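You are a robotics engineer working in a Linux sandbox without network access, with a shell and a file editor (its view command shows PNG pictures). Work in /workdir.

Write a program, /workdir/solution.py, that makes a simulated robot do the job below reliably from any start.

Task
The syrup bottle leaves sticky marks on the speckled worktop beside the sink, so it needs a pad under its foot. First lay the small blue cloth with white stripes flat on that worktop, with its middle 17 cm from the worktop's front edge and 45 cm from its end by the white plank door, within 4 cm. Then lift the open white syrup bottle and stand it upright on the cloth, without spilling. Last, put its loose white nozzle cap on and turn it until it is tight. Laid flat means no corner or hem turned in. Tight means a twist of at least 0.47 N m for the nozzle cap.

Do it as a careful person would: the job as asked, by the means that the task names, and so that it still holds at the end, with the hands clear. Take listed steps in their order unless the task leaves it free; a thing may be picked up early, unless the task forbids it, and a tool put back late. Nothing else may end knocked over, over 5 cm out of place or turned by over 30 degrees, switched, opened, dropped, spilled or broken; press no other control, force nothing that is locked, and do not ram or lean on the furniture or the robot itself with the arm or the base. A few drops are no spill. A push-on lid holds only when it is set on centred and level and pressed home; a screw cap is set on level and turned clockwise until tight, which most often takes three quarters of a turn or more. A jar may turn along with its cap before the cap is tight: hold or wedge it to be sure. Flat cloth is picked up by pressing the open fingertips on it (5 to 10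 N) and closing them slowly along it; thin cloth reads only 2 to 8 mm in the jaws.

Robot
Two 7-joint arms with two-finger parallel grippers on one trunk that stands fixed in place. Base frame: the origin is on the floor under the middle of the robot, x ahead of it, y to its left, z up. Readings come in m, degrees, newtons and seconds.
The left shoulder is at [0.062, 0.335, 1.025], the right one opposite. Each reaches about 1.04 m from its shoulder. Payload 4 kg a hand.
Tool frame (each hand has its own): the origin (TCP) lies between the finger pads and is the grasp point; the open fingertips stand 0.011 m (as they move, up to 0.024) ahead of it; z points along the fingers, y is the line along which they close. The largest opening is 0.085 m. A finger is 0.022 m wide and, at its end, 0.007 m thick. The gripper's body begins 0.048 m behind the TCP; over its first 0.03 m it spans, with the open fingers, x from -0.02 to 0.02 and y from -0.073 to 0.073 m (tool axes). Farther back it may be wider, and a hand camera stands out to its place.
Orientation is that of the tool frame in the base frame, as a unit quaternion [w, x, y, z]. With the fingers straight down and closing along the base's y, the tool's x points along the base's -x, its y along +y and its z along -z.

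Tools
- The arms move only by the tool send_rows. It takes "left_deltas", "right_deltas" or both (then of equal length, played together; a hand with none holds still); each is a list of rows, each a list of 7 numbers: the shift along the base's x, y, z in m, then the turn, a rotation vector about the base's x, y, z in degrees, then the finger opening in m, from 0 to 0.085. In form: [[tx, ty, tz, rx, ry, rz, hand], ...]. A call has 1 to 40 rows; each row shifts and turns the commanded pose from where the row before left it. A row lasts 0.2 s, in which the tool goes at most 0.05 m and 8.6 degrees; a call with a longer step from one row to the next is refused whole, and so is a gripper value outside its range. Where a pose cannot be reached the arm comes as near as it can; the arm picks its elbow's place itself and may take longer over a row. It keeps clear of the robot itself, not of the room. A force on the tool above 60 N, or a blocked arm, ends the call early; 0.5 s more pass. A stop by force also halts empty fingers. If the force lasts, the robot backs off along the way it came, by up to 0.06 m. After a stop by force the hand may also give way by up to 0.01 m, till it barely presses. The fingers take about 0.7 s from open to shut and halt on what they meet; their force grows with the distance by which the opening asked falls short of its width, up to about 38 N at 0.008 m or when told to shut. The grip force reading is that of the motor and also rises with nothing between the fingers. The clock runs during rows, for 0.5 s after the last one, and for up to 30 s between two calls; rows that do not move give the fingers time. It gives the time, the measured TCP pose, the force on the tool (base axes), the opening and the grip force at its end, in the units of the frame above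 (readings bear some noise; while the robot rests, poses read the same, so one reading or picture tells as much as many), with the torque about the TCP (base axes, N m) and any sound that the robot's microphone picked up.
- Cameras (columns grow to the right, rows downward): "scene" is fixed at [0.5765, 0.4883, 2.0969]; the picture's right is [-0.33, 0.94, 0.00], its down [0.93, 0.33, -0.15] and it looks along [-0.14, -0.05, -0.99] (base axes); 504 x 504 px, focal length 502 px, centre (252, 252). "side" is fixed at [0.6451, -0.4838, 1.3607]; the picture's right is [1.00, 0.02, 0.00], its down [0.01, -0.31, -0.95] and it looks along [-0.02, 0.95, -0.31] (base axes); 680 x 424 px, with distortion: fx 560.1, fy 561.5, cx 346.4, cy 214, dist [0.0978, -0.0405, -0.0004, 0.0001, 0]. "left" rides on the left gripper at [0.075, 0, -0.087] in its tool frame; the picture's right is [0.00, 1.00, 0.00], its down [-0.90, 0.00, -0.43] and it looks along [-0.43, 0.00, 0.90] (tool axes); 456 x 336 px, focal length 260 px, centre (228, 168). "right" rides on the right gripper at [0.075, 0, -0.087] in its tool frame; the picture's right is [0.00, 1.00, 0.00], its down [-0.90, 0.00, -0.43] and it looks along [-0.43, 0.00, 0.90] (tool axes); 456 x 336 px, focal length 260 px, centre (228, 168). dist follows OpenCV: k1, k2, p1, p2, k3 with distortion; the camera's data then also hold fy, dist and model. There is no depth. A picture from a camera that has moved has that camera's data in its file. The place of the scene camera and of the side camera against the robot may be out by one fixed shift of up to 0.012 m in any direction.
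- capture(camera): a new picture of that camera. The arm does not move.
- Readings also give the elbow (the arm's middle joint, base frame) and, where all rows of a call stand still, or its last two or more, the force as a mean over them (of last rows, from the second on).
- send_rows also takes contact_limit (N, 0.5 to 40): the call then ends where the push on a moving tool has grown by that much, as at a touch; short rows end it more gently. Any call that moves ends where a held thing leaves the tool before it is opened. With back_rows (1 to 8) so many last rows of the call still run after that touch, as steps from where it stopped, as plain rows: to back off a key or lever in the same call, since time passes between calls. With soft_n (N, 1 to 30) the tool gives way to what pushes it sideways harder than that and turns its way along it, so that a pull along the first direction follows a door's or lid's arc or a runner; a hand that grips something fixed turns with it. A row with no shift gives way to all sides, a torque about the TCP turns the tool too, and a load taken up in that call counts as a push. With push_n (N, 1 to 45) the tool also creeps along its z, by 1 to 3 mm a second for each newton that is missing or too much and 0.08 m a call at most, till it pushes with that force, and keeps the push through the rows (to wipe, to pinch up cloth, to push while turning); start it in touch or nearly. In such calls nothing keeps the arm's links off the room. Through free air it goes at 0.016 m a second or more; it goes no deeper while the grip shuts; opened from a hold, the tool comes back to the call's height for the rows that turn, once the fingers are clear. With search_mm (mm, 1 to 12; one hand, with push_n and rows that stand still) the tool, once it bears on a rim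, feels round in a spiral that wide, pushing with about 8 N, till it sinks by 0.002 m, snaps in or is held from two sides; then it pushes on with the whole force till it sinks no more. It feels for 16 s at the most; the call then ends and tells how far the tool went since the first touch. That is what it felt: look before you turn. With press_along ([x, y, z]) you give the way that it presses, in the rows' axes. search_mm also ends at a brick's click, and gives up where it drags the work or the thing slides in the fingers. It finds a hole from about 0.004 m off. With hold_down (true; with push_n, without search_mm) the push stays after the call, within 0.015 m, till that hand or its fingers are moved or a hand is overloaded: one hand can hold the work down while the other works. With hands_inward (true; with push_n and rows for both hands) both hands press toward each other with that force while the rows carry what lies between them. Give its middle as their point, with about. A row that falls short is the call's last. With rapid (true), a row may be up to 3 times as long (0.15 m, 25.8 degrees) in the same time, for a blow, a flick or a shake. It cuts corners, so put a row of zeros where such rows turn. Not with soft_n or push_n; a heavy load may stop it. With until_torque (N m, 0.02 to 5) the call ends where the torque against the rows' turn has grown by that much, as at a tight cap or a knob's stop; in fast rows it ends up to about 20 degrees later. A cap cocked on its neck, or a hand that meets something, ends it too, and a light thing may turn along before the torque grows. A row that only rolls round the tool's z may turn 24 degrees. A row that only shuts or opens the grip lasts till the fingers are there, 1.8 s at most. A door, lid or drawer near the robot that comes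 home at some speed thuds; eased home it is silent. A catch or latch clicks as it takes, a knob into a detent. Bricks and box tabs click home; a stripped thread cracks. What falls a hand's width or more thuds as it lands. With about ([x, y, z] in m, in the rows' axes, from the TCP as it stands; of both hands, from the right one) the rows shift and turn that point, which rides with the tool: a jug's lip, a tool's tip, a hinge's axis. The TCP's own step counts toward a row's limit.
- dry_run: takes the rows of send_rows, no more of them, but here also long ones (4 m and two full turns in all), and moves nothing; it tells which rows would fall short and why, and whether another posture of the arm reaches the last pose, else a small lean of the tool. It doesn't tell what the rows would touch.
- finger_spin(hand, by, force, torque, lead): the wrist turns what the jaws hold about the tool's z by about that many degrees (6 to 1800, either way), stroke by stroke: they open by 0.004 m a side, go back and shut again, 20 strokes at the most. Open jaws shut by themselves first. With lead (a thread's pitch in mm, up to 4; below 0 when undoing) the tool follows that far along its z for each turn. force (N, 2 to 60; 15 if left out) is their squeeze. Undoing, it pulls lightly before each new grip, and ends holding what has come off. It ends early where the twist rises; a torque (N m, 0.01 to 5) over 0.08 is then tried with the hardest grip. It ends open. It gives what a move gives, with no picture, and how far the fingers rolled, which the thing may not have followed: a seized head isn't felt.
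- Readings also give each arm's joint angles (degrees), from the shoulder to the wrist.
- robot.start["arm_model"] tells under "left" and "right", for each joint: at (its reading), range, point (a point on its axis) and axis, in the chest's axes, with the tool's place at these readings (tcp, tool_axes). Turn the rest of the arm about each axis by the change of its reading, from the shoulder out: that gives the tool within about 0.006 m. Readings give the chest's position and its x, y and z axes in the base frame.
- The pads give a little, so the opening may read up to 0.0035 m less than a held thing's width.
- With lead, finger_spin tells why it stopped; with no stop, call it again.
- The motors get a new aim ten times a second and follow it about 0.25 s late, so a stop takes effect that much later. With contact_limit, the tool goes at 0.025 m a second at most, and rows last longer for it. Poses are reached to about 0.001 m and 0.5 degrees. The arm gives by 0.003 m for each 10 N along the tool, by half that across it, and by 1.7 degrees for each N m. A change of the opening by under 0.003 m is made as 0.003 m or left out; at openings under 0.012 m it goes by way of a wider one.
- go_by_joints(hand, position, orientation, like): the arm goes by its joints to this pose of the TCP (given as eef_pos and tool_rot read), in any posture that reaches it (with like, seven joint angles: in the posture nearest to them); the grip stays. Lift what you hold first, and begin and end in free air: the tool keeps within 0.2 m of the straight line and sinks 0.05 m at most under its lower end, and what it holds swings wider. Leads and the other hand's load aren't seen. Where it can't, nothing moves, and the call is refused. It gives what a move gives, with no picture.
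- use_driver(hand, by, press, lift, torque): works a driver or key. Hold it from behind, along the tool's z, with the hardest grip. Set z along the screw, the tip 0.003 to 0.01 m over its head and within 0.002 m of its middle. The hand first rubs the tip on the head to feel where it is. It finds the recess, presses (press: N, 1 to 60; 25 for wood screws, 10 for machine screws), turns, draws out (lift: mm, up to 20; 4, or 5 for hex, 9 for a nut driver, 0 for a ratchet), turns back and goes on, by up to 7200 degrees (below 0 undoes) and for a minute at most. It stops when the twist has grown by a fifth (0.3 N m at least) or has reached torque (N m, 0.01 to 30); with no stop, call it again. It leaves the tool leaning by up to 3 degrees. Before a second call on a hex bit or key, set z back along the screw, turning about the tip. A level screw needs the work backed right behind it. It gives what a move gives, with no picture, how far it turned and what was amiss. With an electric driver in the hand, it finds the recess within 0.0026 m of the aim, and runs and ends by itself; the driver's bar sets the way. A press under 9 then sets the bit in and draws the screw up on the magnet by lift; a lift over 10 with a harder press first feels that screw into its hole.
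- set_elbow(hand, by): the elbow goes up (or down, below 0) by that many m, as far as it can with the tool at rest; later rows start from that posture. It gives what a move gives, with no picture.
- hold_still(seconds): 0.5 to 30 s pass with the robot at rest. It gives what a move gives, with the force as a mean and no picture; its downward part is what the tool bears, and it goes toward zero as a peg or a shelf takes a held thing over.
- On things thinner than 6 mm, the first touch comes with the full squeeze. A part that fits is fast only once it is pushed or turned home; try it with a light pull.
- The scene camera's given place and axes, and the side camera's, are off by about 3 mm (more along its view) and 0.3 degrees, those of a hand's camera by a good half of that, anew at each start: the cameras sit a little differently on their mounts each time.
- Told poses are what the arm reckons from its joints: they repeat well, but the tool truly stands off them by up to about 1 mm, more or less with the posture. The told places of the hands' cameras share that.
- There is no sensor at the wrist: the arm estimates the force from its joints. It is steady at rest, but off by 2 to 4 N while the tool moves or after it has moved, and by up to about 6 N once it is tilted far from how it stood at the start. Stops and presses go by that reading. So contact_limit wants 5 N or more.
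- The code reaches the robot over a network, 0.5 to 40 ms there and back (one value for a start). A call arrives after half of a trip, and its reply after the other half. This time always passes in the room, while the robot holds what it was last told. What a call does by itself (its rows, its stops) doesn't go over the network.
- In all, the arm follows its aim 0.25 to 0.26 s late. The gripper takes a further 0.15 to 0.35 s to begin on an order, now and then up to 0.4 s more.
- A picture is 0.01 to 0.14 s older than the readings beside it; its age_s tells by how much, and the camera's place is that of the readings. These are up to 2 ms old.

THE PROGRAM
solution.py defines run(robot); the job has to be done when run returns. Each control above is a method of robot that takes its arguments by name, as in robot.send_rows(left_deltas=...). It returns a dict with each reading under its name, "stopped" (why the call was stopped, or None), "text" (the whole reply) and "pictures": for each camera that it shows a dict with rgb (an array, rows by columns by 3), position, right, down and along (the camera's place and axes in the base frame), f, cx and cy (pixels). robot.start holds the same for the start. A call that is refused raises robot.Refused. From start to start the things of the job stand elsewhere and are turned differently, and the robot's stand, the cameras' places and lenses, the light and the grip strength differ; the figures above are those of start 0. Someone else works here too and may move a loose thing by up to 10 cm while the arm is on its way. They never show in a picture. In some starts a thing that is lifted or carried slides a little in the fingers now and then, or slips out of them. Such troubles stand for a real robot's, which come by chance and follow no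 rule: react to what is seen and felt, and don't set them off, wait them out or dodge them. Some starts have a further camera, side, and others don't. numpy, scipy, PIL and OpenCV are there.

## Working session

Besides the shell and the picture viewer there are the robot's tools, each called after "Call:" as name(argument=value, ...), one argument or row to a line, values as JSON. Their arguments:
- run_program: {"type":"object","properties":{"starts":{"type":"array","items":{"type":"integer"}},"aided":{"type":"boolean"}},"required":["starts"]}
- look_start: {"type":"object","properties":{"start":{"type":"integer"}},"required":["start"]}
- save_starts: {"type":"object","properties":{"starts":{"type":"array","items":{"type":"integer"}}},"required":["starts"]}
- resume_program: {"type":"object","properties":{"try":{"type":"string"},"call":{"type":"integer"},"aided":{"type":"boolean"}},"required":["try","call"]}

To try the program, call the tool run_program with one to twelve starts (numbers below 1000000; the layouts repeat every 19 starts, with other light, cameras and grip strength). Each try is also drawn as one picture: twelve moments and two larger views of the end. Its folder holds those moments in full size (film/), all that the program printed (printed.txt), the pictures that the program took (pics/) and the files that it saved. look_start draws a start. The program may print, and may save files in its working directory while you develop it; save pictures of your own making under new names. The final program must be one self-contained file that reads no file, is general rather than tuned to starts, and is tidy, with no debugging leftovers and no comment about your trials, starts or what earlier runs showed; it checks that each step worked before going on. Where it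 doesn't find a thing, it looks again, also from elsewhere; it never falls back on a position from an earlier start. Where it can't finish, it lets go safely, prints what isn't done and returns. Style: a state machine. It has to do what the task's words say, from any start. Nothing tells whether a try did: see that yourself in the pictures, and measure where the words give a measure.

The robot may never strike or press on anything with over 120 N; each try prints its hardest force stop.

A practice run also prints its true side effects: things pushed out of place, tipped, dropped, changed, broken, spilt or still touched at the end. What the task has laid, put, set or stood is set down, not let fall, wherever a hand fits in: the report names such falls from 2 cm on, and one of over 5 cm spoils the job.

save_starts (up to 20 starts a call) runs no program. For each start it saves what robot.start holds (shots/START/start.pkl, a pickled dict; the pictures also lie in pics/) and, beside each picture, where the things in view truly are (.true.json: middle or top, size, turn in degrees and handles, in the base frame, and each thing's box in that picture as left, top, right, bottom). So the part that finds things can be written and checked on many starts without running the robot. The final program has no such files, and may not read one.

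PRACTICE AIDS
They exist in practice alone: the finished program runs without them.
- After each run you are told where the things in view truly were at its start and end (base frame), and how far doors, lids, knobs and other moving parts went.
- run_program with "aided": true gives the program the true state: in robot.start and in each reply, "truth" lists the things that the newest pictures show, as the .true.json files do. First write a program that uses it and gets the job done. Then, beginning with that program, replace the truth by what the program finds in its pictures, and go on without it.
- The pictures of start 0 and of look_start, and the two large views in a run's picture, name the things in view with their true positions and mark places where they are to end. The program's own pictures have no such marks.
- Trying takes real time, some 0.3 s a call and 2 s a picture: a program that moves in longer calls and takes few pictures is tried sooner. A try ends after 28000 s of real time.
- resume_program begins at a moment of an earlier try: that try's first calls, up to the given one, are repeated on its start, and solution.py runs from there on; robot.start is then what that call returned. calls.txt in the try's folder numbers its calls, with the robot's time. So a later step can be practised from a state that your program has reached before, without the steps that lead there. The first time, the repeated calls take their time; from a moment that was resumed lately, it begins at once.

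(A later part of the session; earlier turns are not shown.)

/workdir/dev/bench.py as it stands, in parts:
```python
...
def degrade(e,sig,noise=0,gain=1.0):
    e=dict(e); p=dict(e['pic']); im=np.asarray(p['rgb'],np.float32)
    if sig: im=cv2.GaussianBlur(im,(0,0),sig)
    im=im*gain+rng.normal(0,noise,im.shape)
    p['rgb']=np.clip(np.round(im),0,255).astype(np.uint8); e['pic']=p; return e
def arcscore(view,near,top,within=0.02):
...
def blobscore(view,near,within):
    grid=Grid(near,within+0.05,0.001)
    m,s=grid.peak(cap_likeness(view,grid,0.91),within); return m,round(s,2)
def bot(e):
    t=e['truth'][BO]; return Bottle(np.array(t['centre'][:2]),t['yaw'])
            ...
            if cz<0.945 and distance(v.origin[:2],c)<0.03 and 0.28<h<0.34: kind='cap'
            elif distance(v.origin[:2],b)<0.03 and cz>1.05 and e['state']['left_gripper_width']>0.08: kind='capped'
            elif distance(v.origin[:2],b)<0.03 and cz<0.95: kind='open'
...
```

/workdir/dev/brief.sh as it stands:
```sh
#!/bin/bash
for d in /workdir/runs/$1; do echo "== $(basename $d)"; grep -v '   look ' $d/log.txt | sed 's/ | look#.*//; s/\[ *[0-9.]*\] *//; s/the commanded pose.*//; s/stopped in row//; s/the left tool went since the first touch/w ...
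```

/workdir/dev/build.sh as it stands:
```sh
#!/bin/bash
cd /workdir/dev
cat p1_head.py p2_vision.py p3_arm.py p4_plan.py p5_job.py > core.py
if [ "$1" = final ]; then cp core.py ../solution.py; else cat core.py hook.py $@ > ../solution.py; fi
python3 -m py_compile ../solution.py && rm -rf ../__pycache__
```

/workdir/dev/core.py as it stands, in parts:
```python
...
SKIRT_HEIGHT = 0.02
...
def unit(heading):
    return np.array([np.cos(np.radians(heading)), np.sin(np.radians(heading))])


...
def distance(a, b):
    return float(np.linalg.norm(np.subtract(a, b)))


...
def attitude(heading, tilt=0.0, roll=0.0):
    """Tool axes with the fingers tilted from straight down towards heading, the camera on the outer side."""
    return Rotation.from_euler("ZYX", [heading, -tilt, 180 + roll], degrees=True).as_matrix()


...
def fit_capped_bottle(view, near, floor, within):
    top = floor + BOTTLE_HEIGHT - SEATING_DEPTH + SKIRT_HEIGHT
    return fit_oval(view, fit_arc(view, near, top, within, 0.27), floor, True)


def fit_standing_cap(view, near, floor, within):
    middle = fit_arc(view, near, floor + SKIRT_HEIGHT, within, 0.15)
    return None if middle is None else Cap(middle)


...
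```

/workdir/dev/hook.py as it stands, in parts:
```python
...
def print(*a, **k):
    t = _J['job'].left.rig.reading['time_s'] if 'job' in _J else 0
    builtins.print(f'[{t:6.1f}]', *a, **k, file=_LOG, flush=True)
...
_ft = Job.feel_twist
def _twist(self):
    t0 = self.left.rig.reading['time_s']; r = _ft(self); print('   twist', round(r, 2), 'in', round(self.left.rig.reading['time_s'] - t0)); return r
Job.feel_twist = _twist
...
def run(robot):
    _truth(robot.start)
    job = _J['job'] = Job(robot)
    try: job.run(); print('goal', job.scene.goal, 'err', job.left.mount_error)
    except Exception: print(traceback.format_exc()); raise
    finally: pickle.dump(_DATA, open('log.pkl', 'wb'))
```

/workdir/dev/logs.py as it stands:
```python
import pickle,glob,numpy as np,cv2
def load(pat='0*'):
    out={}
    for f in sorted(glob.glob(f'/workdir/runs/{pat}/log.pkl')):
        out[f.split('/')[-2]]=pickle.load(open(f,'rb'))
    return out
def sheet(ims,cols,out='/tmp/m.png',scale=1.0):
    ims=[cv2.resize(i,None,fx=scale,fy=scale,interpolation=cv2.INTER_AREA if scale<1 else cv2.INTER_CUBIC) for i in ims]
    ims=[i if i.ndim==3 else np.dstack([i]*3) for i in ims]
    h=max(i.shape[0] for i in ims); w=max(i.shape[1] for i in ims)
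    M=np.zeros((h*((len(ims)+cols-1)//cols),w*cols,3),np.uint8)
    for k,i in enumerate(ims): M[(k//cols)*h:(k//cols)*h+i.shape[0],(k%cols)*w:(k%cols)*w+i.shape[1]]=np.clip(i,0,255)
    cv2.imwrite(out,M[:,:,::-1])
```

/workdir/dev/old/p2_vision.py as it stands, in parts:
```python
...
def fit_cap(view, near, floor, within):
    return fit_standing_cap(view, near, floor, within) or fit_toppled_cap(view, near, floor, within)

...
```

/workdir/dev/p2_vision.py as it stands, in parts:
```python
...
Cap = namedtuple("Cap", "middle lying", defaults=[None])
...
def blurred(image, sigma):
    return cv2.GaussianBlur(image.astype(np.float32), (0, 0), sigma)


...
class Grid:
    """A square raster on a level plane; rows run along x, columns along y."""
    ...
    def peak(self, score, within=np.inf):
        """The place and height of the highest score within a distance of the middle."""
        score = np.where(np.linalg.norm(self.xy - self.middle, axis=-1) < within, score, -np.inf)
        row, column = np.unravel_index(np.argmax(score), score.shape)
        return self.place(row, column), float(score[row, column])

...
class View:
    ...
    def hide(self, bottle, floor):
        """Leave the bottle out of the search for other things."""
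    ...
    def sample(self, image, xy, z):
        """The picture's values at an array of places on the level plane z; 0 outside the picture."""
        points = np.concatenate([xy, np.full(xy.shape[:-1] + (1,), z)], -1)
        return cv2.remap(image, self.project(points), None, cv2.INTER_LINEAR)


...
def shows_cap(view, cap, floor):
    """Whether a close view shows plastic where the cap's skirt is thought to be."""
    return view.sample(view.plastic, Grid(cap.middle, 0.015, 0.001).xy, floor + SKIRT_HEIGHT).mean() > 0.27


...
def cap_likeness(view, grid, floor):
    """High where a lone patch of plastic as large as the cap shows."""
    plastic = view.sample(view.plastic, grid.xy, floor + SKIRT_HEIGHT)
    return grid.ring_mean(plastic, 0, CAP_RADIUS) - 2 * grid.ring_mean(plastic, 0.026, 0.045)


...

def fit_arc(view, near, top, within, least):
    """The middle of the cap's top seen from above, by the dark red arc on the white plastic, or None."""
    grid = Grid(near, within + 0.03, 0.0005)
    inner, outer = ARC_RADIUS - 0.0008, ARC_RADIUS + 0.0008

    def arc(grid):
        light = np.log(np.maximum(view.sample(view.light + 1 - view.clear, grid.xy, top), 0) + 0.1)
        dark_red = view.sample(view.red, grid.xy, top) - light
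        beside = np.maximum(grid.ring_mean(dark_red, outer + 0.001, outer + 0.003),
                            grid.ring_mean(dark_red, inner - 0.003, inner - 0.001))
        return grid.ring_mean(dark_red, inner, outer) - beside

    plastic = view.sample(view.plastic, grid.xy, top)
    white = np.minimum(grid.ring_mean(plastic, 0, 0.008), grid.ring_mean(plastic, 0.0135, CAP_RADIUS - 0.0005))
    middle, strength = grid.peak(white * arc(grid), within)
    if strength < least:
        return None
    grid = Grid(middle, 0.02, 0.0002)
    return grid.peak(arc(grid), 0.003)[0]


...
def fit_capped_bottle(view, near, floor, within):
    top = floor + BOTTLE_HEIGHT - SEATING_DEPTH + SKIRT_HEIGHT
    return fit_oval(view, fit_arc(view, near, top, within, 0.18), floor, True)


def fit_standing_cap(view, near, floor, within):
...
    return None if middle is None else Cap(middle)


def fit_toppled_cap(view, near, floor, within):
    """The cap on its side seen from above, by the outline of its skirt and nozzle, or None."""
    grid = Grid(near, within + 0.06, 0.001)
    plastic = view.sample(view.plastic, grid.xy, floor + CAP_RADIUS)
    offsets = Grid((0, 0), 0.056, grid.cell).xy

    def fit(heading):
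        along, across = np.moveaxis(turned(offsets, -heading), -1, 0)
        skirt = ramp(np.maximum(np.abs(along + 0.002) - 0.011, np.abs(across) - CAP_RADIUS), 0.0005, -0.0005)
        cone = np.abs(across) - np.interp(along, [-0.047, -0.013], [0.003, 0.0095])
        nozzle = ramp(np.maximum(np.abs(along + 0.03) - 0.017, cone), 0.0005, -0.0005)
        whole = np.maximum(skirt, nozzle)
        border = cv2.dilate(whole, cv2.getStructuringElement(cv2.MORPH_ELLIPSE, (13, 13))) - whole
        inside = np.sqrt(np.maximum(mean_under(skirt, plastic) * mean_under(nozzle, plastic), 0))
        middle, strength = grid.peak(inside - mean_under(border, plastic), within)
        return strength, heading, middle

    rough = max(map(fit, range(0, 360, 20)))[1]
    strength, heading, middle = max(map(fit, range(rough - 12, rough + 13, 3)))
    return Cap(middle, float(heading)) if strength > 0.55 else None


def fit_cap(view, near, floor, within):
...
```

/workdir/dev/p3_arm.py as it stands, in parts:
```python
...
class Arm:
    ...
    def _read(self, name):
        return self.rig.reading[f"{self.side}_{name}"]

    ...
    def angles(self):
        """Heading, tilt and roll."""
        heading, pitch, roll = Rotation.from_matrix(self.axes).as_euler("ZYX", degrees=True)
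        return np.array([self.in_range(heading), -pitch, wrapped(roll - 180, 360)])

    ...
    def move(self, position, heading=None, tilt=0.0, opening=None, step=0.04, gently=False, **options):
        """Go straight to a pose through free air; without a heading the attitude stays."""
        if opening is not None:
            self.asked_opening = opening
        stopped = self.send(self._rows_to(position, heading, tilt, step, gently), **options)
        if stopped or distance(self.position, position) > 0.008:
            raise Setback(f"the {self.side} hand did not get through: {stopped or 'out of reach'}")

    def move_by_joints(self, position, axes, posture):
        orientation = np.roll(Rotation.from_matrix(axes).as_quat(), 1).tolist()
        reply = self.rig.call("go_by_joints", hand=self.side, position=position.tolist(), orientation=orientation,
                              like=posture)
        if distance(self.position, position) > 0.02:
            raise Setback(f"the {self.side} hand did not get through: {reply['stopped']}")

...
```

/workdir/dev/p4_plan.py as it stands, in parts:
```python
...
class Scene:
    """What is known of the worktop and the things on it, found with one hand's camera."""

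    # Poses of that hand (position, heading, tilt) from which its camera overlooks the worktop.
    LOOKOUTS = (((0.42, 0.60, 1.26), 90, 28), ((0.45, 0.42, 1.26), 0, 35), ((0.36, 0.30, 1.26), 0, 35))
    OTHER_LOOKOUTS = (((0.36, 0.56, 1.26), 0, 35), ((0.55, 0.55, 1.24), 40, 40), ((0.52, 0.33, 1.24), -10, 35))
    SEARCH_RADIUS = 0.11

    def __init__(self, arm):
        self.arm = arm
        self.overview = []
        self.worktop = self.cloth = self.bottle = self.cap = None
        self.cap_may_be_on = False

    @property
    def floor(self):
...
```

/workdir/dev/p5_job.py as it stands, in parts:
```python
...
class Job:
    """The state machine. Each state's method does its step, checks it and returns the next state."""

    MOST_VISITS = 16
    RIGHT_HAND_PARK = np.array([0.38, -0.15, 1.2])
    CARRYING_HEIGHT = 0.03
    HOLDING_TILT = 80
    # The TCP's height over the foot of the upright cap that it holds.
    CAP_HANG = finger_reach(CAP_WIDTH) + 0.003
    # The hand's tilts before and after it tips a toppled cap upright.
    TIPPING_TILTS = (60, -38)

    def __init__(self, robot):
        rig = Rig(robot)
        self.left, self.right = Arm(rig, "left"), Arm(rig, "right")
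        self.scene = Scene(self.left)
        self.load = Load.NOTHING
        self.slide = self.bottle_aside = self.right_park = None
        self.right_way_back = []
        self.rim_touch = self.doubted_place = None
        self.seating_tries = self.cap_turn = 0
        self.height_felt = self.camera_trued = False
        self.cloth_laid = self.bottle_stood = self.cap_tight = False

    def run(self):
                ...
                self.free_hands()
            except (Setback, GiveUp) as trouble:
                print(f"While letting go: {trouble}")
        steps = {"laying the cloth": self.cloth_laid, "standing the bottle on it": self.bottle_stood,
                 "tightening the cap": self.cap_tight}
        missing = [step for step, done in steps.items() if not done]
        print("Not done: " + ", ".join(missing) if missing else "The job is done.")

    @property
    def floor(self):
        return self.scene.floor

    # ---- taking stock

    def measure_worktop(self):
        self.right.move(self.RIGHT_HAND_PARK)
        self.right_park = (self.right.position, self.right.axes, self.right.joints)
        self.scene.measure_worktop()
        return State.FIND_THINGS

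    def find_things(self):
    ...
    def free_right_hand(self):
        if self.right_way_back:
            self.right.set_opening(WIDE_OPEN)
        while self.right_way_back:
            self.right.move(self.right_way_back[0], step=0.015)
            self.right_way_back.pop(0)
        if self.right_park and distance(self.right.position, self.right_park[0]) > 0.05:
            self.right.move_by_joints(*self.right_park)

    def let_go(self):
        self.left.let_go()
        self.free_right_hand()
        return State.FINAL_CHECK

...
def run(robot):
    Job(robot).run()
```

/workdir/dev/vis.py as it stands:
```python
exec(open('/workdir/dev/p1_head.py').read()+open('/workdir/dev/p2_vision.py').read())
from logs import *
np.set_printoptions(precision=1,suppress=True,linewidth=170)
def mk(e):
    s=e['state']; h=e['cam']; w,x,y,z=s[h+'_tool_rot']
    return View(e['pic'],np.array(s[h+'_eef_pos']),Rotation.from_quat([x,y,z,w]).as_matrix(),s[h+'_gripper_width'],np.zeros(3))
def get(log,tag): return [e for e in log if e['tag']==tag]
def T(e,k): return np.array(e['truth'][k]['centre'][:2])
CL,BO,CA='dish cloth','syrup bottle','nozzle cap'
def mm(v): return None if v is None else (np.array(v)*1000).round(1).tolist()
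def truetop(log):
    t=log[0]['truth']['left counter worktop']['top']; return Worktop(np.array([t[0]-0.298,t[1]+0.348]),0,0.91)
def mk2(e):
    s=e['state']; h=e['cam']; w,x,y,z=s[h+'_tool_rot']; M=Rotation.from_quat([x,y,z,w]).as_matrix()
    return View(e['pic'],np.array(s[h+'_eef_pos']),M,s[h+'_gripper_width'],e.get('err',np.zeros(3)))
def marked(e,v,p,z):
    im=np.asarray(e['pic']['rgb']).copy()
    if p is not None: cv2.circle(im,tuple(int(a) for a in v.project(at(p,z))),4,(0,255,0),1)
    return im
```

```bash
cd /workdir/dev && python3 - <<'EOF'
def sub(f,a,b):
    s=open(f).read(); assert s.count(a)==1,(f,a,s.count(a)); open(f,'w').write(s.replace(a,b))
sub('p2_vision.py','''def fit_arc(view, near, top, within, least):
    """The middle of the cap's top seen from above, by the dark red arc on the white plastic, or None."""''','''def fit_arc(view, near, top, within, least):
    """The middle of the cap's top seen from above, by the dark red arc on the white plastic, or None."""''')
sub('p2_vision.py','fit_arc(view, near, top, within, 0.27)','fit_arc(view, near, top, within, 0.18)')
sub('p2_vision.py','''    middle = fit_arc(view, near, floor + SKIRT_HEIGHT, within, 0.15)
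    return None if middle is None else Cap(middle)
''','''    """The upright cap seen from above, as a lone white disc with at least a trace of the arc, or None."""
    grid = Grid(near, within + 0.05, 0.001)
    rough, strength = grid.peak(cap_likeness(view, grid, floor), within)
    middle = fit_arc(view, rough, floor + SKIRT_HEIGHT, 0.005, 0.02) if strength > 0.45 else None
    return None if middle is None else Cap(middle)
''')
sub('p2_vision.py','return fit_standing_cap(view, near, floor, within) or fit_toppled_cap(view, near, floor, within)','return fit_toppled_cap(view, near, floor, within) or fit_standing_cap(view, near, floor, within)')
EOF
cat > t16.py <<'EOF'
from bench import *
import inspect
src=open('p2_vision.py').read()
i=src.index('def fit_toppled_cap'); j=src.index('def fit_cap(')
exec(src[i:j].replace('def fit_toppled_cap','def topscore').replace('return Cap(middle, float(heading)) if strength > 0.55 else None','return round(strength,2),heading'))
L=load('01[4-7]*')
for k,l in L.items():
    n=0
    for i,e in enumerate(l):
        if CA not in e['truth'] or e['cam']!='left': continue
        v=mk2(e); c=T(e,CA); h=v.origin[2]-0.91; t=e['truth'][CA]
        if t['centre'][2]<0.945 and distance(v.origin[:2],c)<0.08 and 0.18<h<0.36 and e['state']['left_gripper_width']>0.05:
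            n+=1
            if n>2 and t.get('tilt',0)<20: continue
            out=[]
            for sig,no in ((0,0),(1.2,1.5)):
                v=mk2(degrade(e,sig,no)).hide(bot(e),0.91); t0=time.time(); ts=topscore(v,c,0.91,0.11); dt=time.time()-t0
                s=fit_standing_cap(v,c,0.91,0.11)
                out.append((ts,blobscore(v,c,0.11)[1],arcscore(v,c,0.93)[1],s and mm(s.middle-c)))
            print(k,i,round(h,2),t.get('tilt'),out,round(dt,2))
EOF
python3 t16.py; python3 - <<'EOF'
import sys; sys.path.insert(0,'/workdir/dev')
from vis import *
L=load('017*')
for k,l in L.items():
    if l: print(k,l[0]['state']['right_joint angles'])
l=L['017_start113']
for i in range(22,36):
    e=l[i]; v=mk2(e); c=T(e,CA)
    print(i,e['tag'],round(e['state']['left_eef_pos'][2]-0.91,3),v.sample(v.plastic, Grid(c, 0.015, 0.001).xy, 0.93).mean())
EOF
```

```text
014_start108 4 0.29 0 [((0.43, 11), 0.75, 0.89, [-0.5, 0.0]), ((0.4, 23), 0.69, 0.29, [-1.0, 0.0])] 0.55
014_start108 6 0.29 0 [((0.42, 11), 0.75, 0.91, [-0.8, 0.0]), ((0.41, -3), 0.7, 0.32, [-1.3, 0.2])] 0.57
015_start100 4 0.29 0 [((0.45, 14), 0.82, 0.46, [-0.7, -1.0]), ((0.43, 328), 0.77, 0.16, [-1.3, -0.8])] 0.53
015_start100 6 0.29 0 [((0.44, 14), 0.82, 0.46, [-1.0, -1.2]), ((0.43, 26), 0.78, 0.16, [-1.7, -1.0])] 0.53
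015_start100 12 0.29 110 [((0.77, 17), 0.8, 0.04, None), ((0.76, 17), 0.79, 0.04, None)] 0.5
015_start100 13 0.18 110 [((0.83, 17), 0.83, 0.08, None), ((0.8, 17), 0.81, 0.07, None)] 0.51
015_start102 4 0.29 0 [((0.43, 326), 0.79, 0.56, [-0.8, 1.5]), ((0.47, 317), 0.74, 0.21, [-1.5, 1.5])] 0.55
015_start102 6 0.29 0 [((0.44, 20), 0.81, 0.56, [-1.7, 2.0]), ((0.43, 23), 0.75, 0.2, [-2.3, 2.0])] 0.5
015_start102 12 0.29 109 [((0.84, 31), 0.77, 0.05, [2.6, 1.1]), ((0.79, 31), 0.75, 0.04, None)] 0.53
015_start102 13 0.18 109 [((0.84, 31), 0.84, 0.06, None), ((0.81, 31), 0.82, 0.04, None)] 0.51
015_start104 4 0.29 0 [((0.46, 11), 0.81, 0.32, [0.2, 0.0]), ((0.43, 3), 0.76, 0.12, [-0.7, 0.2])] 0.53
015_start104 6 0.29 0 [((0.46, 9), 0.81, 0.33, [0.2, 0.3]), ((0.46, 23), 0.79, 0.12, [-0.5, 0.5])] 0.5
015_start104 12 0.29 109 [((0.79, 183), 0.83, 0.06, None), ((0.7, 180), 0.78, 0.05, None)] 0.48
015_start106 4 0.29 0 [((0.43, 20), 0.75, 0.32, [1.2, 0.8]), ((0.41, 40), 0.72, 0.11, [0.5, 1.0])] 0.5
015_start106 6 0.29 0 [((0.41, 346), 0.72, 0.4, [1.0, 1.0]), ((0.39, 94), 0.69, 0.15, [0.3, 1.2])] 0.49
015_start106 12 0.29 110 [((0.75, 11), 0.88, 0.01, None), ((0.73, 11), 0.87, 0.01, None)] 0.49
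015_start109 4 0.29 0 [((0.43, 11), 0.79, 0.53, [1.3, -0.3]), ((0.42, 69), 0.74, 0.18, [0.7, -0.2])] 0.5
015_start109 6 0.29 0 [((0.43, 37), 0.79, 0.58, [1.2, -0.5]), ((0.44, 29), 0.76, 0.21, [0.5, -0.2])] 0.49
015_start109 12 0.29 108 [((0.78, 194), 0.88, 0.04, None), ((0.74, 194), 0.85, 0.02, None)] 0.53
015_start109 13 0.18 108 [((0.8, 194), 0.84, 0.04, None), ((0.79, 194), 0.81, 0.04, None)] 0.5
015_start110 4 0.29 0 [((0.44, 334), 0.78, 0.37, [-0.2, -0.7]), ((0.45, 328), 0.76, 0.14, [-0.8, -0.5])] 0.51
015_start110 6 0.29 0 [((0.45, 9), 0.81, 0.39, [-0.3, -1.0]), ((0.44, 306), 0.81, 0.15, [-1.0, -0.8])] 0.51
015_start110 12 0.29 109 [((0.76, 91), 0.78, 0.05, None), ((0.75, 91), 0.78, 0.03, None)] 0.52
016_start104 4 0.31 0 [((0.45, 294), 0.82, 0.24, [0.2, 0.3]), ((0.46, 60), 0.8, 0.07, [-0.8, 0.5])] 0.5
016_start104 16 0.31 0 [((0.44, 40), 0.8, 0.24, [0.7, -0.5]), ((0.44, -3), 0.77, 0.07, [-0.2, -0.5])] 0.51
016_start107 4 0.31 0 [((0.42, 306), 0.74, 0.71, [0.3, -1.8]), ((0.39, 346), 0.73, 0.25, [-0.5, -1.7])] 0.52
016_start107 13 0.31 0 [((0.42, 331), 0.73, 0.67, [0.2, -1.8]), ((0.4, 337), 0.69, 0.21, [-0.7, -1.7])] 0.5
016_start108 4 0.31 0 [((0.37, 11), 0.66, 0.63, [-0.8, -0.3]), ((0.36, 283), 0.63, 0.21, [-1.5, -0.2])] 0.51
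016_start108 16 0.31 0 [((0.37, 329), 0.64, 0.63, [-1.3, 0.2]), ((0.34, 40), 0.59, 0.2, [-2.2, 0.3])] 0.52
017_start104 4 0.31 0 [((0.45, 286), 0.81, 0.26, [0.0, 0.2]), ((0.46, 26), 0.79, 0.09, [-0.8, 0.3])] 0.49
017_start104 16 0.31 0 [((0.46, 17), 0.8, 0.25, [0.5, -0.7]), ((0.45, 40), 0.76, 0.08, [-0.5, -0.5])] 0.51
017_start108 4 0.31 0 [((0.39, 14), 0.68, 0.67, [-0.7, 0.0]), ((0.38, 263), 0.65, 0.22, [-1.4, 0.0])] 0.51
017_start108 16 0.31 0 [((0.37, 46), 0.64, 0.64, [-1.2, -0.2]), ((0.34, 320), 0.58, 0.2, [-2.1, 0.0])] 0.49
017_start112 4 0.31 0 [((0.44, 297), 0.72, 0.36, [1.3, -0.5]), ((0.43, 34), 0.72, 0.11, [0.5, -0.3])] 0.52
017_start112 16 0.31 0 [((0.41, 80), 0.72, 0.37, [1.5, -1.7]), ((0.41, 6), 0.72, 0.13, [0.5, -1.7])] 0.51
017_start113 4 0.31 0 [((0.44, 14), 0.81, 0.59, [-0.5, 0.0]), ((0.44, 6), 0.78, 0.18, [-1.4, 0.2])] 0.51
017_start113 10 0.31 0 [((0.45, 8), 0.82, 0.57, [-0.5, 0.0]), ((0.45, 31), 0.8, 0.18, [-1.2, 0.2])] 0.51
017_start115 4 0.31 0 [((0.41, 326), 0.73, 0.25, [-0.5, 0.7]), ((0.42, 329), 0.74, 0.08, [-1.3, 0.8])] 0.52
017_start115 16 0.31 0 [((0.4, 337), 0.69, 0.26, [0.2, 0.5]), ((0.4, 340), 0.67, 0.09, [-0.5, 0.5])] 0.51
017_start116 4 0.31 0 [((0.46, 20), 0.84, 0.29, [-1.0, -0.8]), ((0.46, 26), 0.83, 0.09, [-1.8, -0.7])] 0.5
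017_start116 14 0.31 0 [((0.45, 300), 0.82, 0.27, [-0.8, -0.7]), ((0.46, 297), 0.81, 0.08, [-1.9, -0.5])] 0.5
017_start117 4 0.31 0 [((0.43, 352), 0.78, 0.4, [1.7, 1.8]), ((0.45, 346), 0.77, 0.13, [0.8, 2.0])] 0.51
017_start117 16 0.31 0 [((0.41, 23), 0.74, 0.37, [-0.5, 1.0]), ((0.41, 303), 0.73, 0.12, [-1.3, 1.2])] 0.49
017_start118 4 0.31 0 [((0.43, 23), 0.78, 0.82, [0.5, -1.7]), ((0.41, 23), 0.71, 0.25, [-0.2, -1.5])] 0.47
017_start118 14 0.31 0 [((0.42, 14), 0.77, 0.83, [0.5, -2.0]), ((0.42, 337), 0.73, 0.25, [-0.4, -1.8])] 0.5
017_start119 5 0.32 0 [((0.44, 297), 0.77, 0.1, [-0.5, 1.8]), ((0.44, 297), 0.76, 0.03, [-2.5, 2.2])] 0.49
017_start119 11 0.32 0 [((0.44, 280), 0.77, 0.1, [-0.2, 1.7]), ((0.46, 294), 0.8, 0.03, [-2.3, 2.0])] 0.49
017_start104 [28.8, 8.3, -0.4, 69.1, 0.1, 102.7, 150.9]
017_start108 [31.6, 8.3, 3.1, 69.2, -0.5, 102.6, 151.3]
017_start112 [28.7, 8.2, -0.5, 69.3, 0.1, 102.5, 150.8]
017_start113 [28.7, 8.3, -0.6, 69.2, 0.1, 102.6, 150.7]
017_start115 [33.1, 8.1, 4.9, 69.4, -0.7, 102.5, 151.7]
017_start116 [31.8, 8.1, 3.3, 69.3, -0.5, 102.6, 151.4]
017_start117 [28.9, 8.2, -0.3, 69.2, 0.0, 102.5, 150.8]
017_start118 [28.9, 8.2, -0.5, 69.3, 0.2, 102.5, 151.1]
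017_start119 [35.8, 8.1, 8.3, 69.3, -1.2, 102.5, 152.2]
22 grip_cap 0.209 0.6785003
23 grip_cap 0.088 0.70221436
24 grip_cap 0.086 0.2874432
25 grip_cap 0.046 0.22972251
26 find_things 0.214 0.68902576
27 find_things 0.208 0.69103307
28 choose_step 0.237 0.72631097
29 check_bottle 0.214 0.7384725
30 check_bottle 0.238 0.75954777
31 grip_cap 0.208 0.6639868
32 grip_cap 0.089 0.6704733
33 grip_cap 0.086 0.29009908
34 grip_cap 0.045 0.2195849
35 set_cap_on 0.215 0.03572622
```

```bash
cd /workdir/dev && sed -i 's/if strength > 0.55 else None/if strength > 0.6 else None/' p2_vision.py && cat > t17.py <<'EOF'
from bench import *
L=load('01[67]*')
def smooth(v,c):
    g=Grid(c,0.045,0.0005); r=np.linalg.norm(g.xy-g.middle,axis=-1)
    lg=np.log(v.light+0.05); sp=np.abs(blurred(lg,0.8)-blurred(lg,2.5))
    p=v.sample(sp,g.xy,0.93); cl=v.sample(v.clear,g.xy,0.93)>0.99
    return round(float(np.median(p[(r<0.016)&cl])/np.median(p[(r>0.022)&cl])),2)
def pl(v,c): return round(float(v.sample(v.plastic, Grid(c, 0.015, 0.001).xy, 0.93).mean()),2)
ims=[]
for k,l in L.items():
    seen=set()
    for i,e in enumerate(l):
        s=e['state']
        if e['cam']!='left' or CA not in e['truth'] or e['tag']!='grip_cap': continue
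        c=np.array(e['truth'][CA]['centre']); h=s['left_eef_pos'][2]-0.91
        if h<0.125 and c[2]<0.945 and distance(c[:2],s['left_eef_pos'][:2])<0.01 and s['left_gripper_width']>0.05 and round(h,1) not in seen:
            seen.add(round(h,1)); c=c[:2]
            v=mk2(e)
            print(k,i,round(h,3),'pl',pl(v,c),[pl(v,c+0.025*unit(a)) for a in (0,90,180,270)],'sm',smooth(v,c),[smooth(v,c+0.025*unit(a)) for a in (0,90,180,270)])
            if k[-3:] in('113','104') and k[:3]=='017': ims+=[e['pic']['rgb'],v.plastic*255]
sheet(ims,4,scale=0.8)
EOF
python3 t17.py 2>&1 | grep -v Warn
```

```text
016_start104 18 0.087 pl 0.38 [0.07, 0.12, 0.12, 0.14] sm 2.9 [1.9, 1.12, 1.23, 1.34]
016_start107 24 0.085 pl 0.48 [0.1, 0.13, 0.2, 0.12] sm 3.13 [1.64, 1.25, 1.12, 1.41]
016_start107 25 0.046 pl 0.4 [0.08, 0.12, 0.23, 0.12] sm 1.81 [1.63, 0.92, 1.06, 1.62]
016_start108 18 0.086 pl 0.49 [0.1, 0.13, 0.22, 0.13] sm 3.17 [1.64, 1.27, 1.12, 1.47]
016_start108 19 0.046 pl 0.38 [0.07, 0.11, 0.24, 0.12] sm 1.56 [1.63, 0.99, 1.13, 1.63]
017_start104 18 0.087 pl 0.35 [0.07, 0.12, 0.11, 0.14] sm 3.03 [1.84, 1.09, 1.19, 1.39]
017_start104 19 0.046 pl 0.28 [0.05, 0.1, 0.09, 0.1] sm 1.75 [1.77, 0.9, 1.15, 1.49]
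017_start108 18 0.086 pl 0.52 [0.08, 0.12, 0.23, 0.13] sm 3.25 [1.59, 1.22, 1.14, 1.5]
017_start108 19 0.046 pl 0.44 [0.06, 0.12, 0.29, 0.12] sm 1.74 [1.68, 0.97, 1.1, 1.63]
017_start112 18 0.087 pl 0.34 [0.05, 0.12, 0.19, 0.14] sm 2.74 [1.51, 0.98, 1.19, 1.41]
017_start112 19 0.047 pl 0.34 [0.12, 0.11, 0.24, 0.14] sm 1.68 [1.49, 0.98, 0.93, 1.57]
017_start113 24 0.086 pl 0.29 [0.04, 0.13, 0.09, 0.1] sm 3.02 [1.56, 1.34, 1.33, 1.25]
017_start113 25 0.046 pl 0.23 [0.02, 0.11, 0.09, 0.08] sm 1.99 [1.71, 1.15, 1.3, 1.51]
017_start115 18 0.087 pl 0.57 [0.1, 0.14, 0.23, 0.15] sm 2.89 [1.62, 1.17, 1.16, 1.45]
017_start115 19 0.047 pl 0.37 [0.09, 0.11, 0.27, 0.13] sm 1.65 [1.67, 0.89, 1.06, 1.56]
017_start116 25 0.086 pl 0.5 [0.1, 0.13, 0.17, 0.12] sm 3.09 [1.69, 1.25, 1.33, 1.27]
017_start116 26 0.045 pl 0.4 [0.05, 0.11, 0.15, 0.1] sm 1.99 [1.89, 1.02, 1.46, 1.57]
017_start117 18 0.087 pl 0.46 [0.08, 0.14, 0.14, 0.1] sm 2.9 [1.79, 1.36, 1.3, 1.21]
017_start117 19 0.045 pl 0.32 [0.03, 0.11, 0.19, 0.08] sm 1.98 [1.74, 1.0, 1.43, 1.6]
017_start118 25 0.085 pl 0.39 [0.07, 0.11, 0.15, 0.13] sm 3.19 [1.69, 1.09, 1.18, 1.47]
017_start118 26 0.047 pl 0.36 [0.06, 0.11, 0.15, 0.1] sm 1.89 [1.82, 0.86, 1.04, 1.65]
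```

```bash
cd /workdir/dev && python3 - <<'EOF'
def sub(f,a,b):
    s=open(f).read(); assert s.count(a)==1,(f,a,s.count(a)); open(f,'w').write(s.replace(a,b))
sub('p2_vision.py','floor + SKIRT_HEIGHT).mean() > 0.27','floor + SKIRT_HEIGHT).mean() > 0.18')
sub('p4_plan.py','''    SEARCH_RADIUS = 0.11
''','''    # The arm's joint angles at the first of them; from there all its work lies well inside the joints' ranges.
    LOOKOUT_POSTURE = [-15, 11, 5, 61, 25, 96, -64]
    SEARCH_RADIUS = 0.11
''')
sub('p4_plan.py','''    def measure_worktop(self):
''','''    def measure_worktop(self):
        position, heading, tilt = self.LOOKOUTS[0]
        self.arm.move_by_joints(np.array(position), attitude(heading, tilt), self.LOOKOUT_POSTURE)
''')
sub('p5_job.py','''    RIGHT_HAND_PARK = np.array([0.38, -0.15, 1.2])
''','''    # Where the right hand waits: position, axes and joint angles.
    RIGHT_HAND_PARK = (np.array([0.38, -0.15, 1.2]), attitude(180), [29, 8, 0, 69, 0, 103, 151])
''')
sub('p5_job.py','self.slide = self.bottle_aside = self.right_park = None','self.slide = self.bottle_aside = None')
sub('p5_job.py','''        self.right.move(self.RIGHT_HAND_PARK)
        self.right_park = (self.right.position, self.right.axes, self.right.joints)
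''','''        self.free_right_hand()
''')
sub('p5_job.py','''        if self.right_park and distance(self.right.position, self.right_park[0]) > 0.05:
            self.right.move_by_joints(*self.right_park)
''','''        if distance(self.right.position, self.RIGHT_HAND_PARK[0]) > 0.05:
            self.right.move_by_joints(*self.RIGHT_HAND_PARK)
''')
sub('p3_arm.py','''    @property
    def joints(self):
        return list(self._read("joint angles"))

''','')
sub('hook.py','''    try: job.run(); print('goal', job.scene.goal, 'err', job.left.mount_error)''','''    try: job.run(); print('goal', job.scene.worktop and job.scene.goal, 'err', job.left.mount_error)''')
sub('hook.py','''    t0 = self.left.rig.reading['time_s']; r = _ft(self); print('   twist', round(r, 2), 'in', round(self.left.rig.reading['time_s'] - t0)); return r''',
'''    seq = []; snd = self.left.send
    def s2(*a, **k):
        r = snd(*a, **k); seq.append((round(self.left.twist, 2), round(self.right.twist, 2))); return r
    self.left.send = s2
    try: r = _ft(self)
    finally: del self.left.send
    print('   look twists', seq[2:], 'grip', self.left._read('grasp_force'), self.right._read('grasp_force'))
    print('   twist', round(r, 2), 'in', len(seq) - 3); return r''')
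EOF
./build.sh
```

```text
(no output)
```

Call:
run_program(
  starts=[114,119,108,127,126,123,135,130],
  aided=true,
)

```text
start 114: the program ran to its end; ended at 376 s after 237 calls; force stops 0; side effects: none; picture: runs/019_start114/film.png
truly, at the start (base frame, m): dish cloth middle [0.754, 0.447, 0.911], its own corners [[0.691, 0.515, 0.913], [0.689, 0.39, 0.912], [0.813, 0.381, 0.911], [0.816, 0.507, 0.912]], 100% lying open; left counter worktop top [0.688, 0.568, 0.91], turned -90.0 degrees; syrup bottle middle [0.631, 0.625, 0.983], turned -29.0 degrees; nozzle cap middle [0.53, 0.31, 0.94], turned 90.0 degrees
truly, at the end (base frame, m): dish cloth middle [0.545, 0.47, 0.911], its own corners [[0.485, 0.539, 0.911], [0.478, 0.414, 0.911], [0.601, 0.403, 0.911], [0.609, 0.527, 0.911]], 100% lying open; left counter worktop top [0.688, 0.568, 0.91], turned -90.0 degrees; syrup bottle middle [0.545, 0.471, 0.984], turned -124.0 degrees; nozzle cap middle [0.559, 0.318, 0.94], turned 100.0 degrees; sponge middle [0.47, -0.44, 0.926]
truly, parts that move: second light switch rocker turns from -7 (shut) to 7 (open) degrees: 7 at the start, 7 to 7 on the way, 7 at the end; light switch rocker turns from -7 (shut) to 7 (open) degrees: 7 at the start, 7 to 7 on the way, 7 at the end

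start 119: the program ran to its end; ended at 232 s after 141 calls; force stops 0; side effects: none; picture: runs/019_start119/film.png
truly, at the start (base frame, m): dish cloth middle [0.753, 0.347, 0.911], its own corners [[0.691, 0.415, 0.913], [0.689, 0.29, 0.912], [0.813, 0.282, 0.911], [0.815, 0.407, 0.912]], 100% lying open; left counter worktop top [0.688, 0.468, 0.91], turned -90.0 degrees; syrup bottle middle [0.617, 0.628, 0.983], turned 45.0 degrees; nozzle cap middle [0.53, 0.21, 0.94], turned 90.0 degrees
truly, at the end (base frame, m): dish cloth middle [0.548, 0.37, 0.911], its own corners [[0.486, 0.437, 0.913], [0.483, 0.312, 0.912], [0.608, 0.304, 0.911], [0.61, 0.429, 0.912]], 100% lying open; left counter worktop top [0.688, 0.468, 0.91], turned -90.0 degrees; syrup bottle middle [0.547, 0.37, 0.984], turned 39.0 degrees; nozzle cap middle [0.547, 0.37, 1.07], turned 86.0 degrees
truly, parts that move: second light switch rocker turns from -7 (shut) to 7 (open) degrees: 7 at the start, 7 to 7 on the way, 7 at the end; light switch rocker turns from -7 (shut) to 7 (open) degrees: 7 at the start, 7 to 7 on the way, 7 at the end; fridge switch rocker turns from -7 (shut) to 7 (open) degrees: 7 at the start, 7 to 7 on the way, 7 at the end

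start 108: the program ran to its end; ended at 273 s after 165 calls; force stops 0; side effects: none; picture: runs/019_start108/film.png
truly, at the start (base frame, m): dish cloth middle [0.704, 0.397, 0.911], its own corners [[0.641, 0.465, 0.913], [0.639, 0.34, 0.912], [0.763, 0.331, 0.911], [0.766, 0.457, 0.912]], 100% lying open; left counter worktop top [0.638, 0.518, 0.91], turned -90.0 degrees; syrup bottle middle [0.481, 0.534, 0.983], turned -43.0 degrees; nozzle cap middle [0.48, 0.26, 0.94], turned 90.0 degrees
truly, at the end (base frame, m): dish cloth middle [0.501, 0.413, 0.911], its own corners [[0.444, 0.485, 0.913], [0.432, 0.361, 0.912], [0.556, 0.343, 0.911], [0.567, 0.468, 0.912]], 100% lying open; left counter worktop top [0.638, 0.518, 0.91], turned -90.0 degrees; syrup bottle middle [0.502, 0.41, 0.984], turned 55.0 degrees; nozzle cap middle [0.502, 0.41, 1.07], turned 88.0 degrees; tap spout middle [0.8, -0.129, 1.182], turned to 0.0 degrees (shut 0.0, open 60.0); sponge middle [0.42, -0.49, 0.926]
truly, parts that move: tap spout turns from 0 (shut) to 60 (open) degrees: 0 at the start, 0 to 0 on the way, 0 at the end; second light switch rocker turns from -7 (shut) to 7 (open) degrees: 7 at the start, 7 to 7 on the way, 7 at the end; light switch rocker turns from -7 (shut) to 7 (open) degrees: 7 at the start, 7 to 7 on the way, 7 at the end

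start 127: the program ran to its end; ended at 210 s after 113 calls; force stops 0; side effects: none; picture: runs/019_start127/film.png
truly, at the start (base frame, m): dish cloth middle [0.703, 0.397, 0.911], its own corners [[0.641, 0.465, 0.913], [0.638, 0.34, 0.912], [0.763, 0.332, 0.911], [0.765, 0.457, 0.912]], 100% lying open; left counter worktop top [0.638, 0.518, 0.91], turned -90.0 degrees; syrup bottle middle [0.481, 0.534, 0.983], turned -43.0 degrees; nozzle cap middle [0.48, 0.26, 0.94], turned 90.0 degrees; tap spout middle [0.8, -0.129, 1.182], turned to 0.0 degrees (shut 0.0, open 60.0)
truly, at the end (base frame, m): dish cloth middle [0.497, 0.424, 0.911], its own corners [[0.434, 0.491, 0.913], [0.433, 0.366, 0.912], [0.557, 0.359, 0.911], [0.559, 0.484, 0.912]], 100% lying open; left counter worktop top [0.638, 0.518, 0.91], turned -90.0 degrees; syrup bottle middle [0.499, 0.42, 0.984], turned -124.0 degrees; nozzle cap middle [0.499, 0.42, 1.07], turned 92.0 degrees; tap spout middle [0.8, -0.129, 1.182], turned to 0.0 degrees (shut 0.0, open 60.0); sponge middle [0.42, -0.49, 0.926]
truly, parts that move: tap spout turns from 0 (shut) to 60 (open) degrees: 0 at the start, 0 to 0 on the way, 0 at the end; second light switch rocker turns from -7 (shut) to 7 (open) degrees: 7 at the start, 7 to 7 on the way, 7 at the end; light switch rocker turns from -7 (shut) to 7 (open) degrees: 7 at the start, 7 to 7 on the way, 7 at the end

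start 126: the program ran to its end; ended at 205 s after 114 calls; force stops 0; side effects: none; picture: runs/019_start126/film.png
truly, at the start (base frame, m): dish cloth middle [0.704, 0.397, 0.911], its own corners [[0.641, 0.465, 0.913], [0.639, 0.34, 0.912], [0.763, 0.331, 0.911], [0.766, 0.457, 0.912]], 100% lying open; left counter worktop top [0.638, 0.518, 0.91], turned -90.0 degrees; syrup bottle middle [0.56, 0.611, 0.983], turned -149.0 degrees; nozzle cap middle [0.48, 0.26, 0.94], turned 90.0 degrees; tap spout middle [0.8, -0.129, 1.182], turned to 0.0 degrees (shut 0.0, open 60.0)
truly, at the end (base frame, m): dish cloth middle [0.497, 0.419, 0.911], its own corners [[0.434, 0.486, 0.913], [0.432, 0.361, 0.912], [0.557, 0.353, 0.911], [0.558, 0.479, 0.912]], 100% lying open; left counter worktop top [0.638, 0.518, 0.91], turned -90.0 degrees; syrup bottle middle [0.498, 0.418, 0.984], turned -127.0 degrees; nozzle cap middle [0.498, 0.418, 1.07], turned 91.0 degrees; tap spout middle [0.8, -0.129, 1.182], turned to 0.0 degrees (shut 0.0, open 60.0); sponge middle [0.42, -0.49, 0.926]
truly, parts that move: tap spout turns from 0 (shut) to 60 (open) degrees: 0 at the start, 0 to 0 on the way, 0 at the end; fridge switch rocker turns from -7 (shut) to 7 (open) degrees: 7 at the start, 7 to 7 on the way, 7 at the end

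start 123: the program ran to its end; ended at 205 s after 110 calls; force stops 0; side effects: none; picture: runs/019_start123/film.png
truly, at the start (base frame, m): dish cloth middle [0.753, 0.397, 0.911], its own corners [[0.691, 0.465, 0.913], [0.688, 0.34, 0.912], [0.813, 0.332, 0.911], [0.815, 0.457, 0.912]], 100% lying open; left counter worktop top [0.688, 0.518, 0.91], turned -90.0 degrees; syrup bottle middle [0.632, 0.525, 0.983], turned 4.0 degrees; nozzle cap middle [0.53, 0.26, 0.94], turned 90.0 degrees; tap spout middle [0.85, -0.129, 1.182], turned to 0.0 degrees (shut 0.0, open 60.0)
truly, at the end (base frame, m): dish cloth middle [0.546, 0.422, 0.911], its own corners [[0.483, 0.489, 0.913], [0.482, 0.364, 0.912], [0.607, 0.357, 0.911], [0.608, 0.482, 0.912]], 100% lying open; left counter worktop top [0.688, 0.518, 0.91], turned -90.0 degrees; syrup bottle middle [0.545, 0.419, 0.984], turned 50.0 degrees; nozzle cap middle [0.545, 0.419, 1.07], turned 92.0 degrees; sponge middle [0.47, -0.49, 0.926]
truly, parts that move: tap spout turns from 0 (shut) to 60 (open) degrees: 0 at the start, 0 to 0 on the way, 0 at the end; second light switch rocker turns from -7 (shut) to 7 (open) degrees: 7 at the start, 7 to 7 on the way, 7 at the end; light switch rocker turns from -7 (shut) to 7 (open) degrees: 7 at the start, 7 to 7 on the way, 7 at the end

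start 135: the program ran to its end; ended at 198 s after 110 calls; force stops 0; side effects: none; picture: runs/019_start135/film.png
truly, at the start (base frame, m): dish cloth middle [0.704, 0.447, 0.911], its own corners [[0.641, 0.515, 0.913], [0.639, 0.39, 0.912], [0.763, 0.381, 0.911], [0.766, 0.507, 0.912]], 100% lying open; left counter worktop top [0.638, 0.568, 0.91], turned -90.0 degrees; syrup bottle middle [0.636, 0.721, 0.983], turned 110.0 degrees; nozzle cap middle [0.48, 0.31, 0.94], turned 90.0 degrees
truly, at the end (base frame, m): dish cloth middle [0.493, 0.476, 0.911], its own corners [[0.429, 0.541, 0.913], [0.431, 0.416, 0.912], [0.555, 0.412, 0.911], [0.553, 0.538, 0.912]], 100% lying open; left counter worktop top [0.638, 0.568, 0.91], turned -90.0 degrees; syrup bottle middle [0.496, 0.476, 0.984], turned 65.0 degrees; nozzle cap middle [0.496, 0.476, 1.07], turned 100.0 degrees; sponge middle [0.42, -0.44, 0.926]; tap spout middle [0.8, -0.079, 1.182], turned to 0.0 degrees (shut 0.0, open 60.0)
truly, parts that move: tap spout turns from 0 (shut) to 60 (open) degrees: 0 at the start, 0 to 0 on the way, 0 at the end; second light switch rocker turns from -7 (shut) to 7 (open) degrees: 7 at the start, 7 to 7 on the way, 7 at the end; light switch rocker turns from -7 (shut) to 7 (open) degrees: 7 at the start, 7 to 7 on the way, 7 at the end; fridge switch rocker turns from -7 (shut) to 7 (open) degrees: 7 at the start, 7 to 7 on the way, 7 at the end

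start 130: the program ran to its end; ended at 211 s after 118 calls; force stops 0; side effects: none; picture: runs/019_start130/film.png
truly, at the start (base frame, m): dish cloth middle [0.704, 0.347, 0.911], its own corners [[0.641, 0.415, 0.913], [0.639, 0.29, 0.912], [0.763, 0.281, 0.911], [0.766, 0.407, 0.912]], 100% lying open; left counter worktop top [0.638, 0.468, 0.91], turned -90.0 degrees; syrup bottle middle [0.552, 0.544, 0.983], turned 30.0 degrees; nozzle cap middle [0.48, 0.21, 0.94], turned 90.0 degrees
truly, at the end (base frame, m): dish cloth middle [0.494, 0.374, 0.911], its own corners [[0.432, 0.441, 0.913], [0.429, 0.316, 0.912], [0.554, 0.308, 0.911], [0.556, 0.433, 0.912]], 100% lying open; left counter worktop top [0.638, 0.468, 0.91], turned -90.0 degrees; syrup bottle middle [0.495, 0.37, 0.984], turned 46.0 degrees; nozzle cap middle [0.495, 0.37, 1.07], turned 88.0 degrees; tap spout middle [0.8, -0.179, 1.182], turned to 0.0 degrees (shut 0.0, open 60.0)
truly, parts that move: tap spout turns from 0 (shut) to 60 (open) degrees: 0 at the start, 0 to 0 on the way, 0 at the end; fridge switch rocker turns from -7 (shut) to 7 (open) degrees: 7 at the start, 7 to 7 on the way, 7 at the end
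```

```bash
cd /workdir/dev; ls ../runs | tail -20; ./brief.sh '019*' 170; grep -h "look twists" ../runs/019*/log.txt | cut -c1-260
```

```text
016_start107
016_start108
017_start104
017_start108
017_start112
017_start113
017_start114
017_start115
017_start116
017_start117
017_start118
017_start119
019_start108
019_start114
019_start119
019_start123
019_start126
019_start127
019_start130
019_start135
== 019_start108
MEAS;FIND;FEEL;t 20.9;CH;SLIDE_CLOTH;t 0.3;CH;GRIP_B;CARRY_B; [ 13 (left hand): the held thing left the tool; ;CARRY_B: the left hand did not get through:  13 (left hand): the held thing left the tool; ;RECOVER;FIND;CH;GRIP_B;CARRY_B; [ 5 (left hand): the held thing left the tool; ;CARRY_B: the left hand did not get through:  5 (left hand): the held thing left the tool; ;RECOVER;t 11.7;FIND;CH;GRIP_B;CARRY_B;t -0.7;CHECK_B;GRIP_CAP;SET_CAP_ON;t -13.0;HOLD_B;SEAT_CAP;TIGHTEN; [322.0, 4, rose];twist 0.72 in 7;LET_GO;FINAL_CHECK;The job is done.;goal [0.497 0.419] err [-0.0003  0.      0.    ];
== 019_start114
MEAS;FIND;FEEL;t 19.3;CH;SLIDE_CLOTH;t 0.4;CH;GRIP_B;CARRY_B;t 4.6;CHECK_B;GRIP_CAP;SET_CAP_ON; [heard: thud,  9 (left hand): the held thing left the tool; ;SET_CAP_ON: the left hand did not get through:  9 (left hand): the held thing left the tool; ;RECOVER;t -2.2;FIND;CH;STAND_CAP_UP;TURN_TOPPLED_CAP;t 0.3;FIND;CH;STAND_CAP_UP;TURN_TOPPLED_CAP;t 2.2;FIND;CH;STAND_CAP_UP;t -2.2;FIND;CH;CHECK_B;GRIP_CAP;SET_CAP_ON;t -4.4;HOLD_B;SEAT_CAP;t -0.2; [went: [0.0038, -0.0021, 0.0]];SET_CAP_ON;t -4.2;SEAT_CAP;t 0.0; [went: [0.0032, -0.0059, 0.0004]];SEAT_CAP: the cap does not go over the neck;RECOVER;t 9.0;FIND;CH;Giving up: the cloth is not to be seen;Not done: tightening the cap;goal [0.547 0.471] err [-0.0015  0.001   0.    ];
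== 019_start119
MEAS;FIND;FEEL;t 19.0;CH;SLIDE_CLOTH;t -0.2;CH;GRIP_B;CARRY_B; [ 7 (left hand): the held thing left the tool; ;CARRY_B: the left hand did not get through:  7 (left hand): the held thing left the tool; ;RECOVER;FIND;CH;GRIP_B;CARRY_B;t 1.0;CHECK_B;GRIP_CAP;SET_CAP_ON;t -12.7;HOLD_B;SEAT_CAP;TIGHTEN; [322.0, 4, rose];twist 0.66 in 10;LET_GO;FINAL_CHECK;The job is done.;goal [0.549 0.371] err [0.0002 0.0011 0.    ];
== 019_start123
MEAS;FIND;FEEL;t 24.1;CH;SLIDE_CLOTH;t -0.0;CH;GRIP_B;CARRY_B;t 0.3;CHECK_B;GRIP_CAP;SET_CAP_ON;t -0.1;HOLD_B;SEAT_CAP;t -0.1; [went: [0.0009, 0.0031, -0.0131],  5 (left hand): it sank and bears again, or is held from two sides; ;TIGHTEN; [328.0, 4, rose];twist 0.76 in 2;LET_GO;FINAL_CHECK;The job is done.;goal [0.5448 0.4186] err [ 0.0009 -0.0002  0.    ];
== 019_start126
MEAS;FIND;FEEL;t 23.6;CH;SLIDE_CLOTH;t 0.4;CH;GRIP_B;CARRY_B;t 0.1;CHECK_B;GRIP_CAP;SET_CAP_ON;t -0.5;HOLD_B;SEAT_CAP;t -12.5;TIGHTEN; [322.0, 4, rose];twist 0.71 in 5;LET_GO;FINAL_CHECK;The job is done.;goal [0.497 0.419] err [ 0.0011 -0.0001  0.    ];
== 019_start127
MEAS;FIND;FEEL;t 22.8;CH;SLIDE_CLOTH;t 0.7;CH;GRIP_B;CARRY_B;t 0.4;CHECK_B;GRIP_CAP;SET_CAP_ON;t -0.3;HOLD_B;SEAT_CAP;t 0.1; [went: [0.0011, 0.0012, -0.0128],  5 (left hand): it sank and bears again, or is held from two sides; ;TIGHTEN; [322.0, 4, rose];twist 0.68 in 4;LET_GO;FINAL_CHECK;The job is done.;goal [0.497 0.421] err [-0.0001 -0.0024  0.    ];
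== 019_start130
MEAS;FIND;FEEL;t 19.1;CH;SLIDE_CLOTH;t 0.1;CH;GRIP_B;CARRY_B;t 0.6;CHECK_B;GRIP_CAP;SET_CAP_ON;t 0.7;HOLD_B;SEAT_CAP;t 0.2; [went: [0.0017, 0.0018, -0.0128],  5 (left hand): it sank and bears again, or is held from two sides; ;TIGHTEN; [332.0, 4, rose];twist 0.65 in 9;LET_GO;FINAL_CHECK;The job is done.;goal [0.4986 0.3708] err [-0.002  -0.0014  0.    ];
== 019_start135
MEAS;FIND;FEEL;t 18.3;CH;SLIDE_CLOTH;t 0.4;CH;GRIP_B;CARRY_B;t 0.6;CHECK_B;GRIP_CAP;SET_CAP_ON;t -0.6;HOLD_B;SEAT_CAP;t -12.0;TIGHTEN; [322.0, 4, rose];twist 0.76 in 2;LET_GO;FINAL_CHECK;The job is done.;goal [0.497 0.475] err [-0.0026 -0.0002  0.    ];
[ 249.4]    look twists [(0.07, -0.68), (0.42, -0.95), (0.63, -1.21), (0.65, -1.2), (0.53, -1.1), (0.48, -1.15), (0.61, -1.31), (0.86, -1.33)] grip 32.2 32.9
[ 209.5]    look twists [(0.04, -1.02), (0.35, -1.35), (0.8, -1.44), (0.79, -1.34), (0.61, -1.3), (0.49, -1.25), (0.46, -1.12), (0.55, -1.39), (0.83, -1.44), (0.82, -1.44), (0.83, -1.55)] grip 32.5 31.2
[ 181.1]    look twists [(0.27, 0.22), (0.62, -0.14), (1.06, -0.5)] grip 27.6 29.5
[ 181.7]    look twists [(0.08, -0.79), (0.45, -1.14), (0.71, -1.36), (0.62, -1.24), (0.67, -1.39), (0.78, -1.51)] grip 39.8 40.2
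[ 187.4]    look twists [(-0.14, -0.35), (0.11, -0.59), (0.44, -0.81), (0.2, -0.87), (0.52, -1.04)] grip 28.1 29.6
[ 187.8]    look twists [(0.06, 0.44), (0.45, 0.22), (0.72, -0.15), (0.72, -0.15), (0.64, -0.19), (0.59, -0.13), (0.6, -0.04), (0.45, 0.06), (0.58, -0.11), (0.69, -0.23)] grip 29.4 26.8
[ 175.1]    look twists [(0.09, -0.63), (0.42, -1.05), (0.74, -1.5)] grip 36.0 38.2
```

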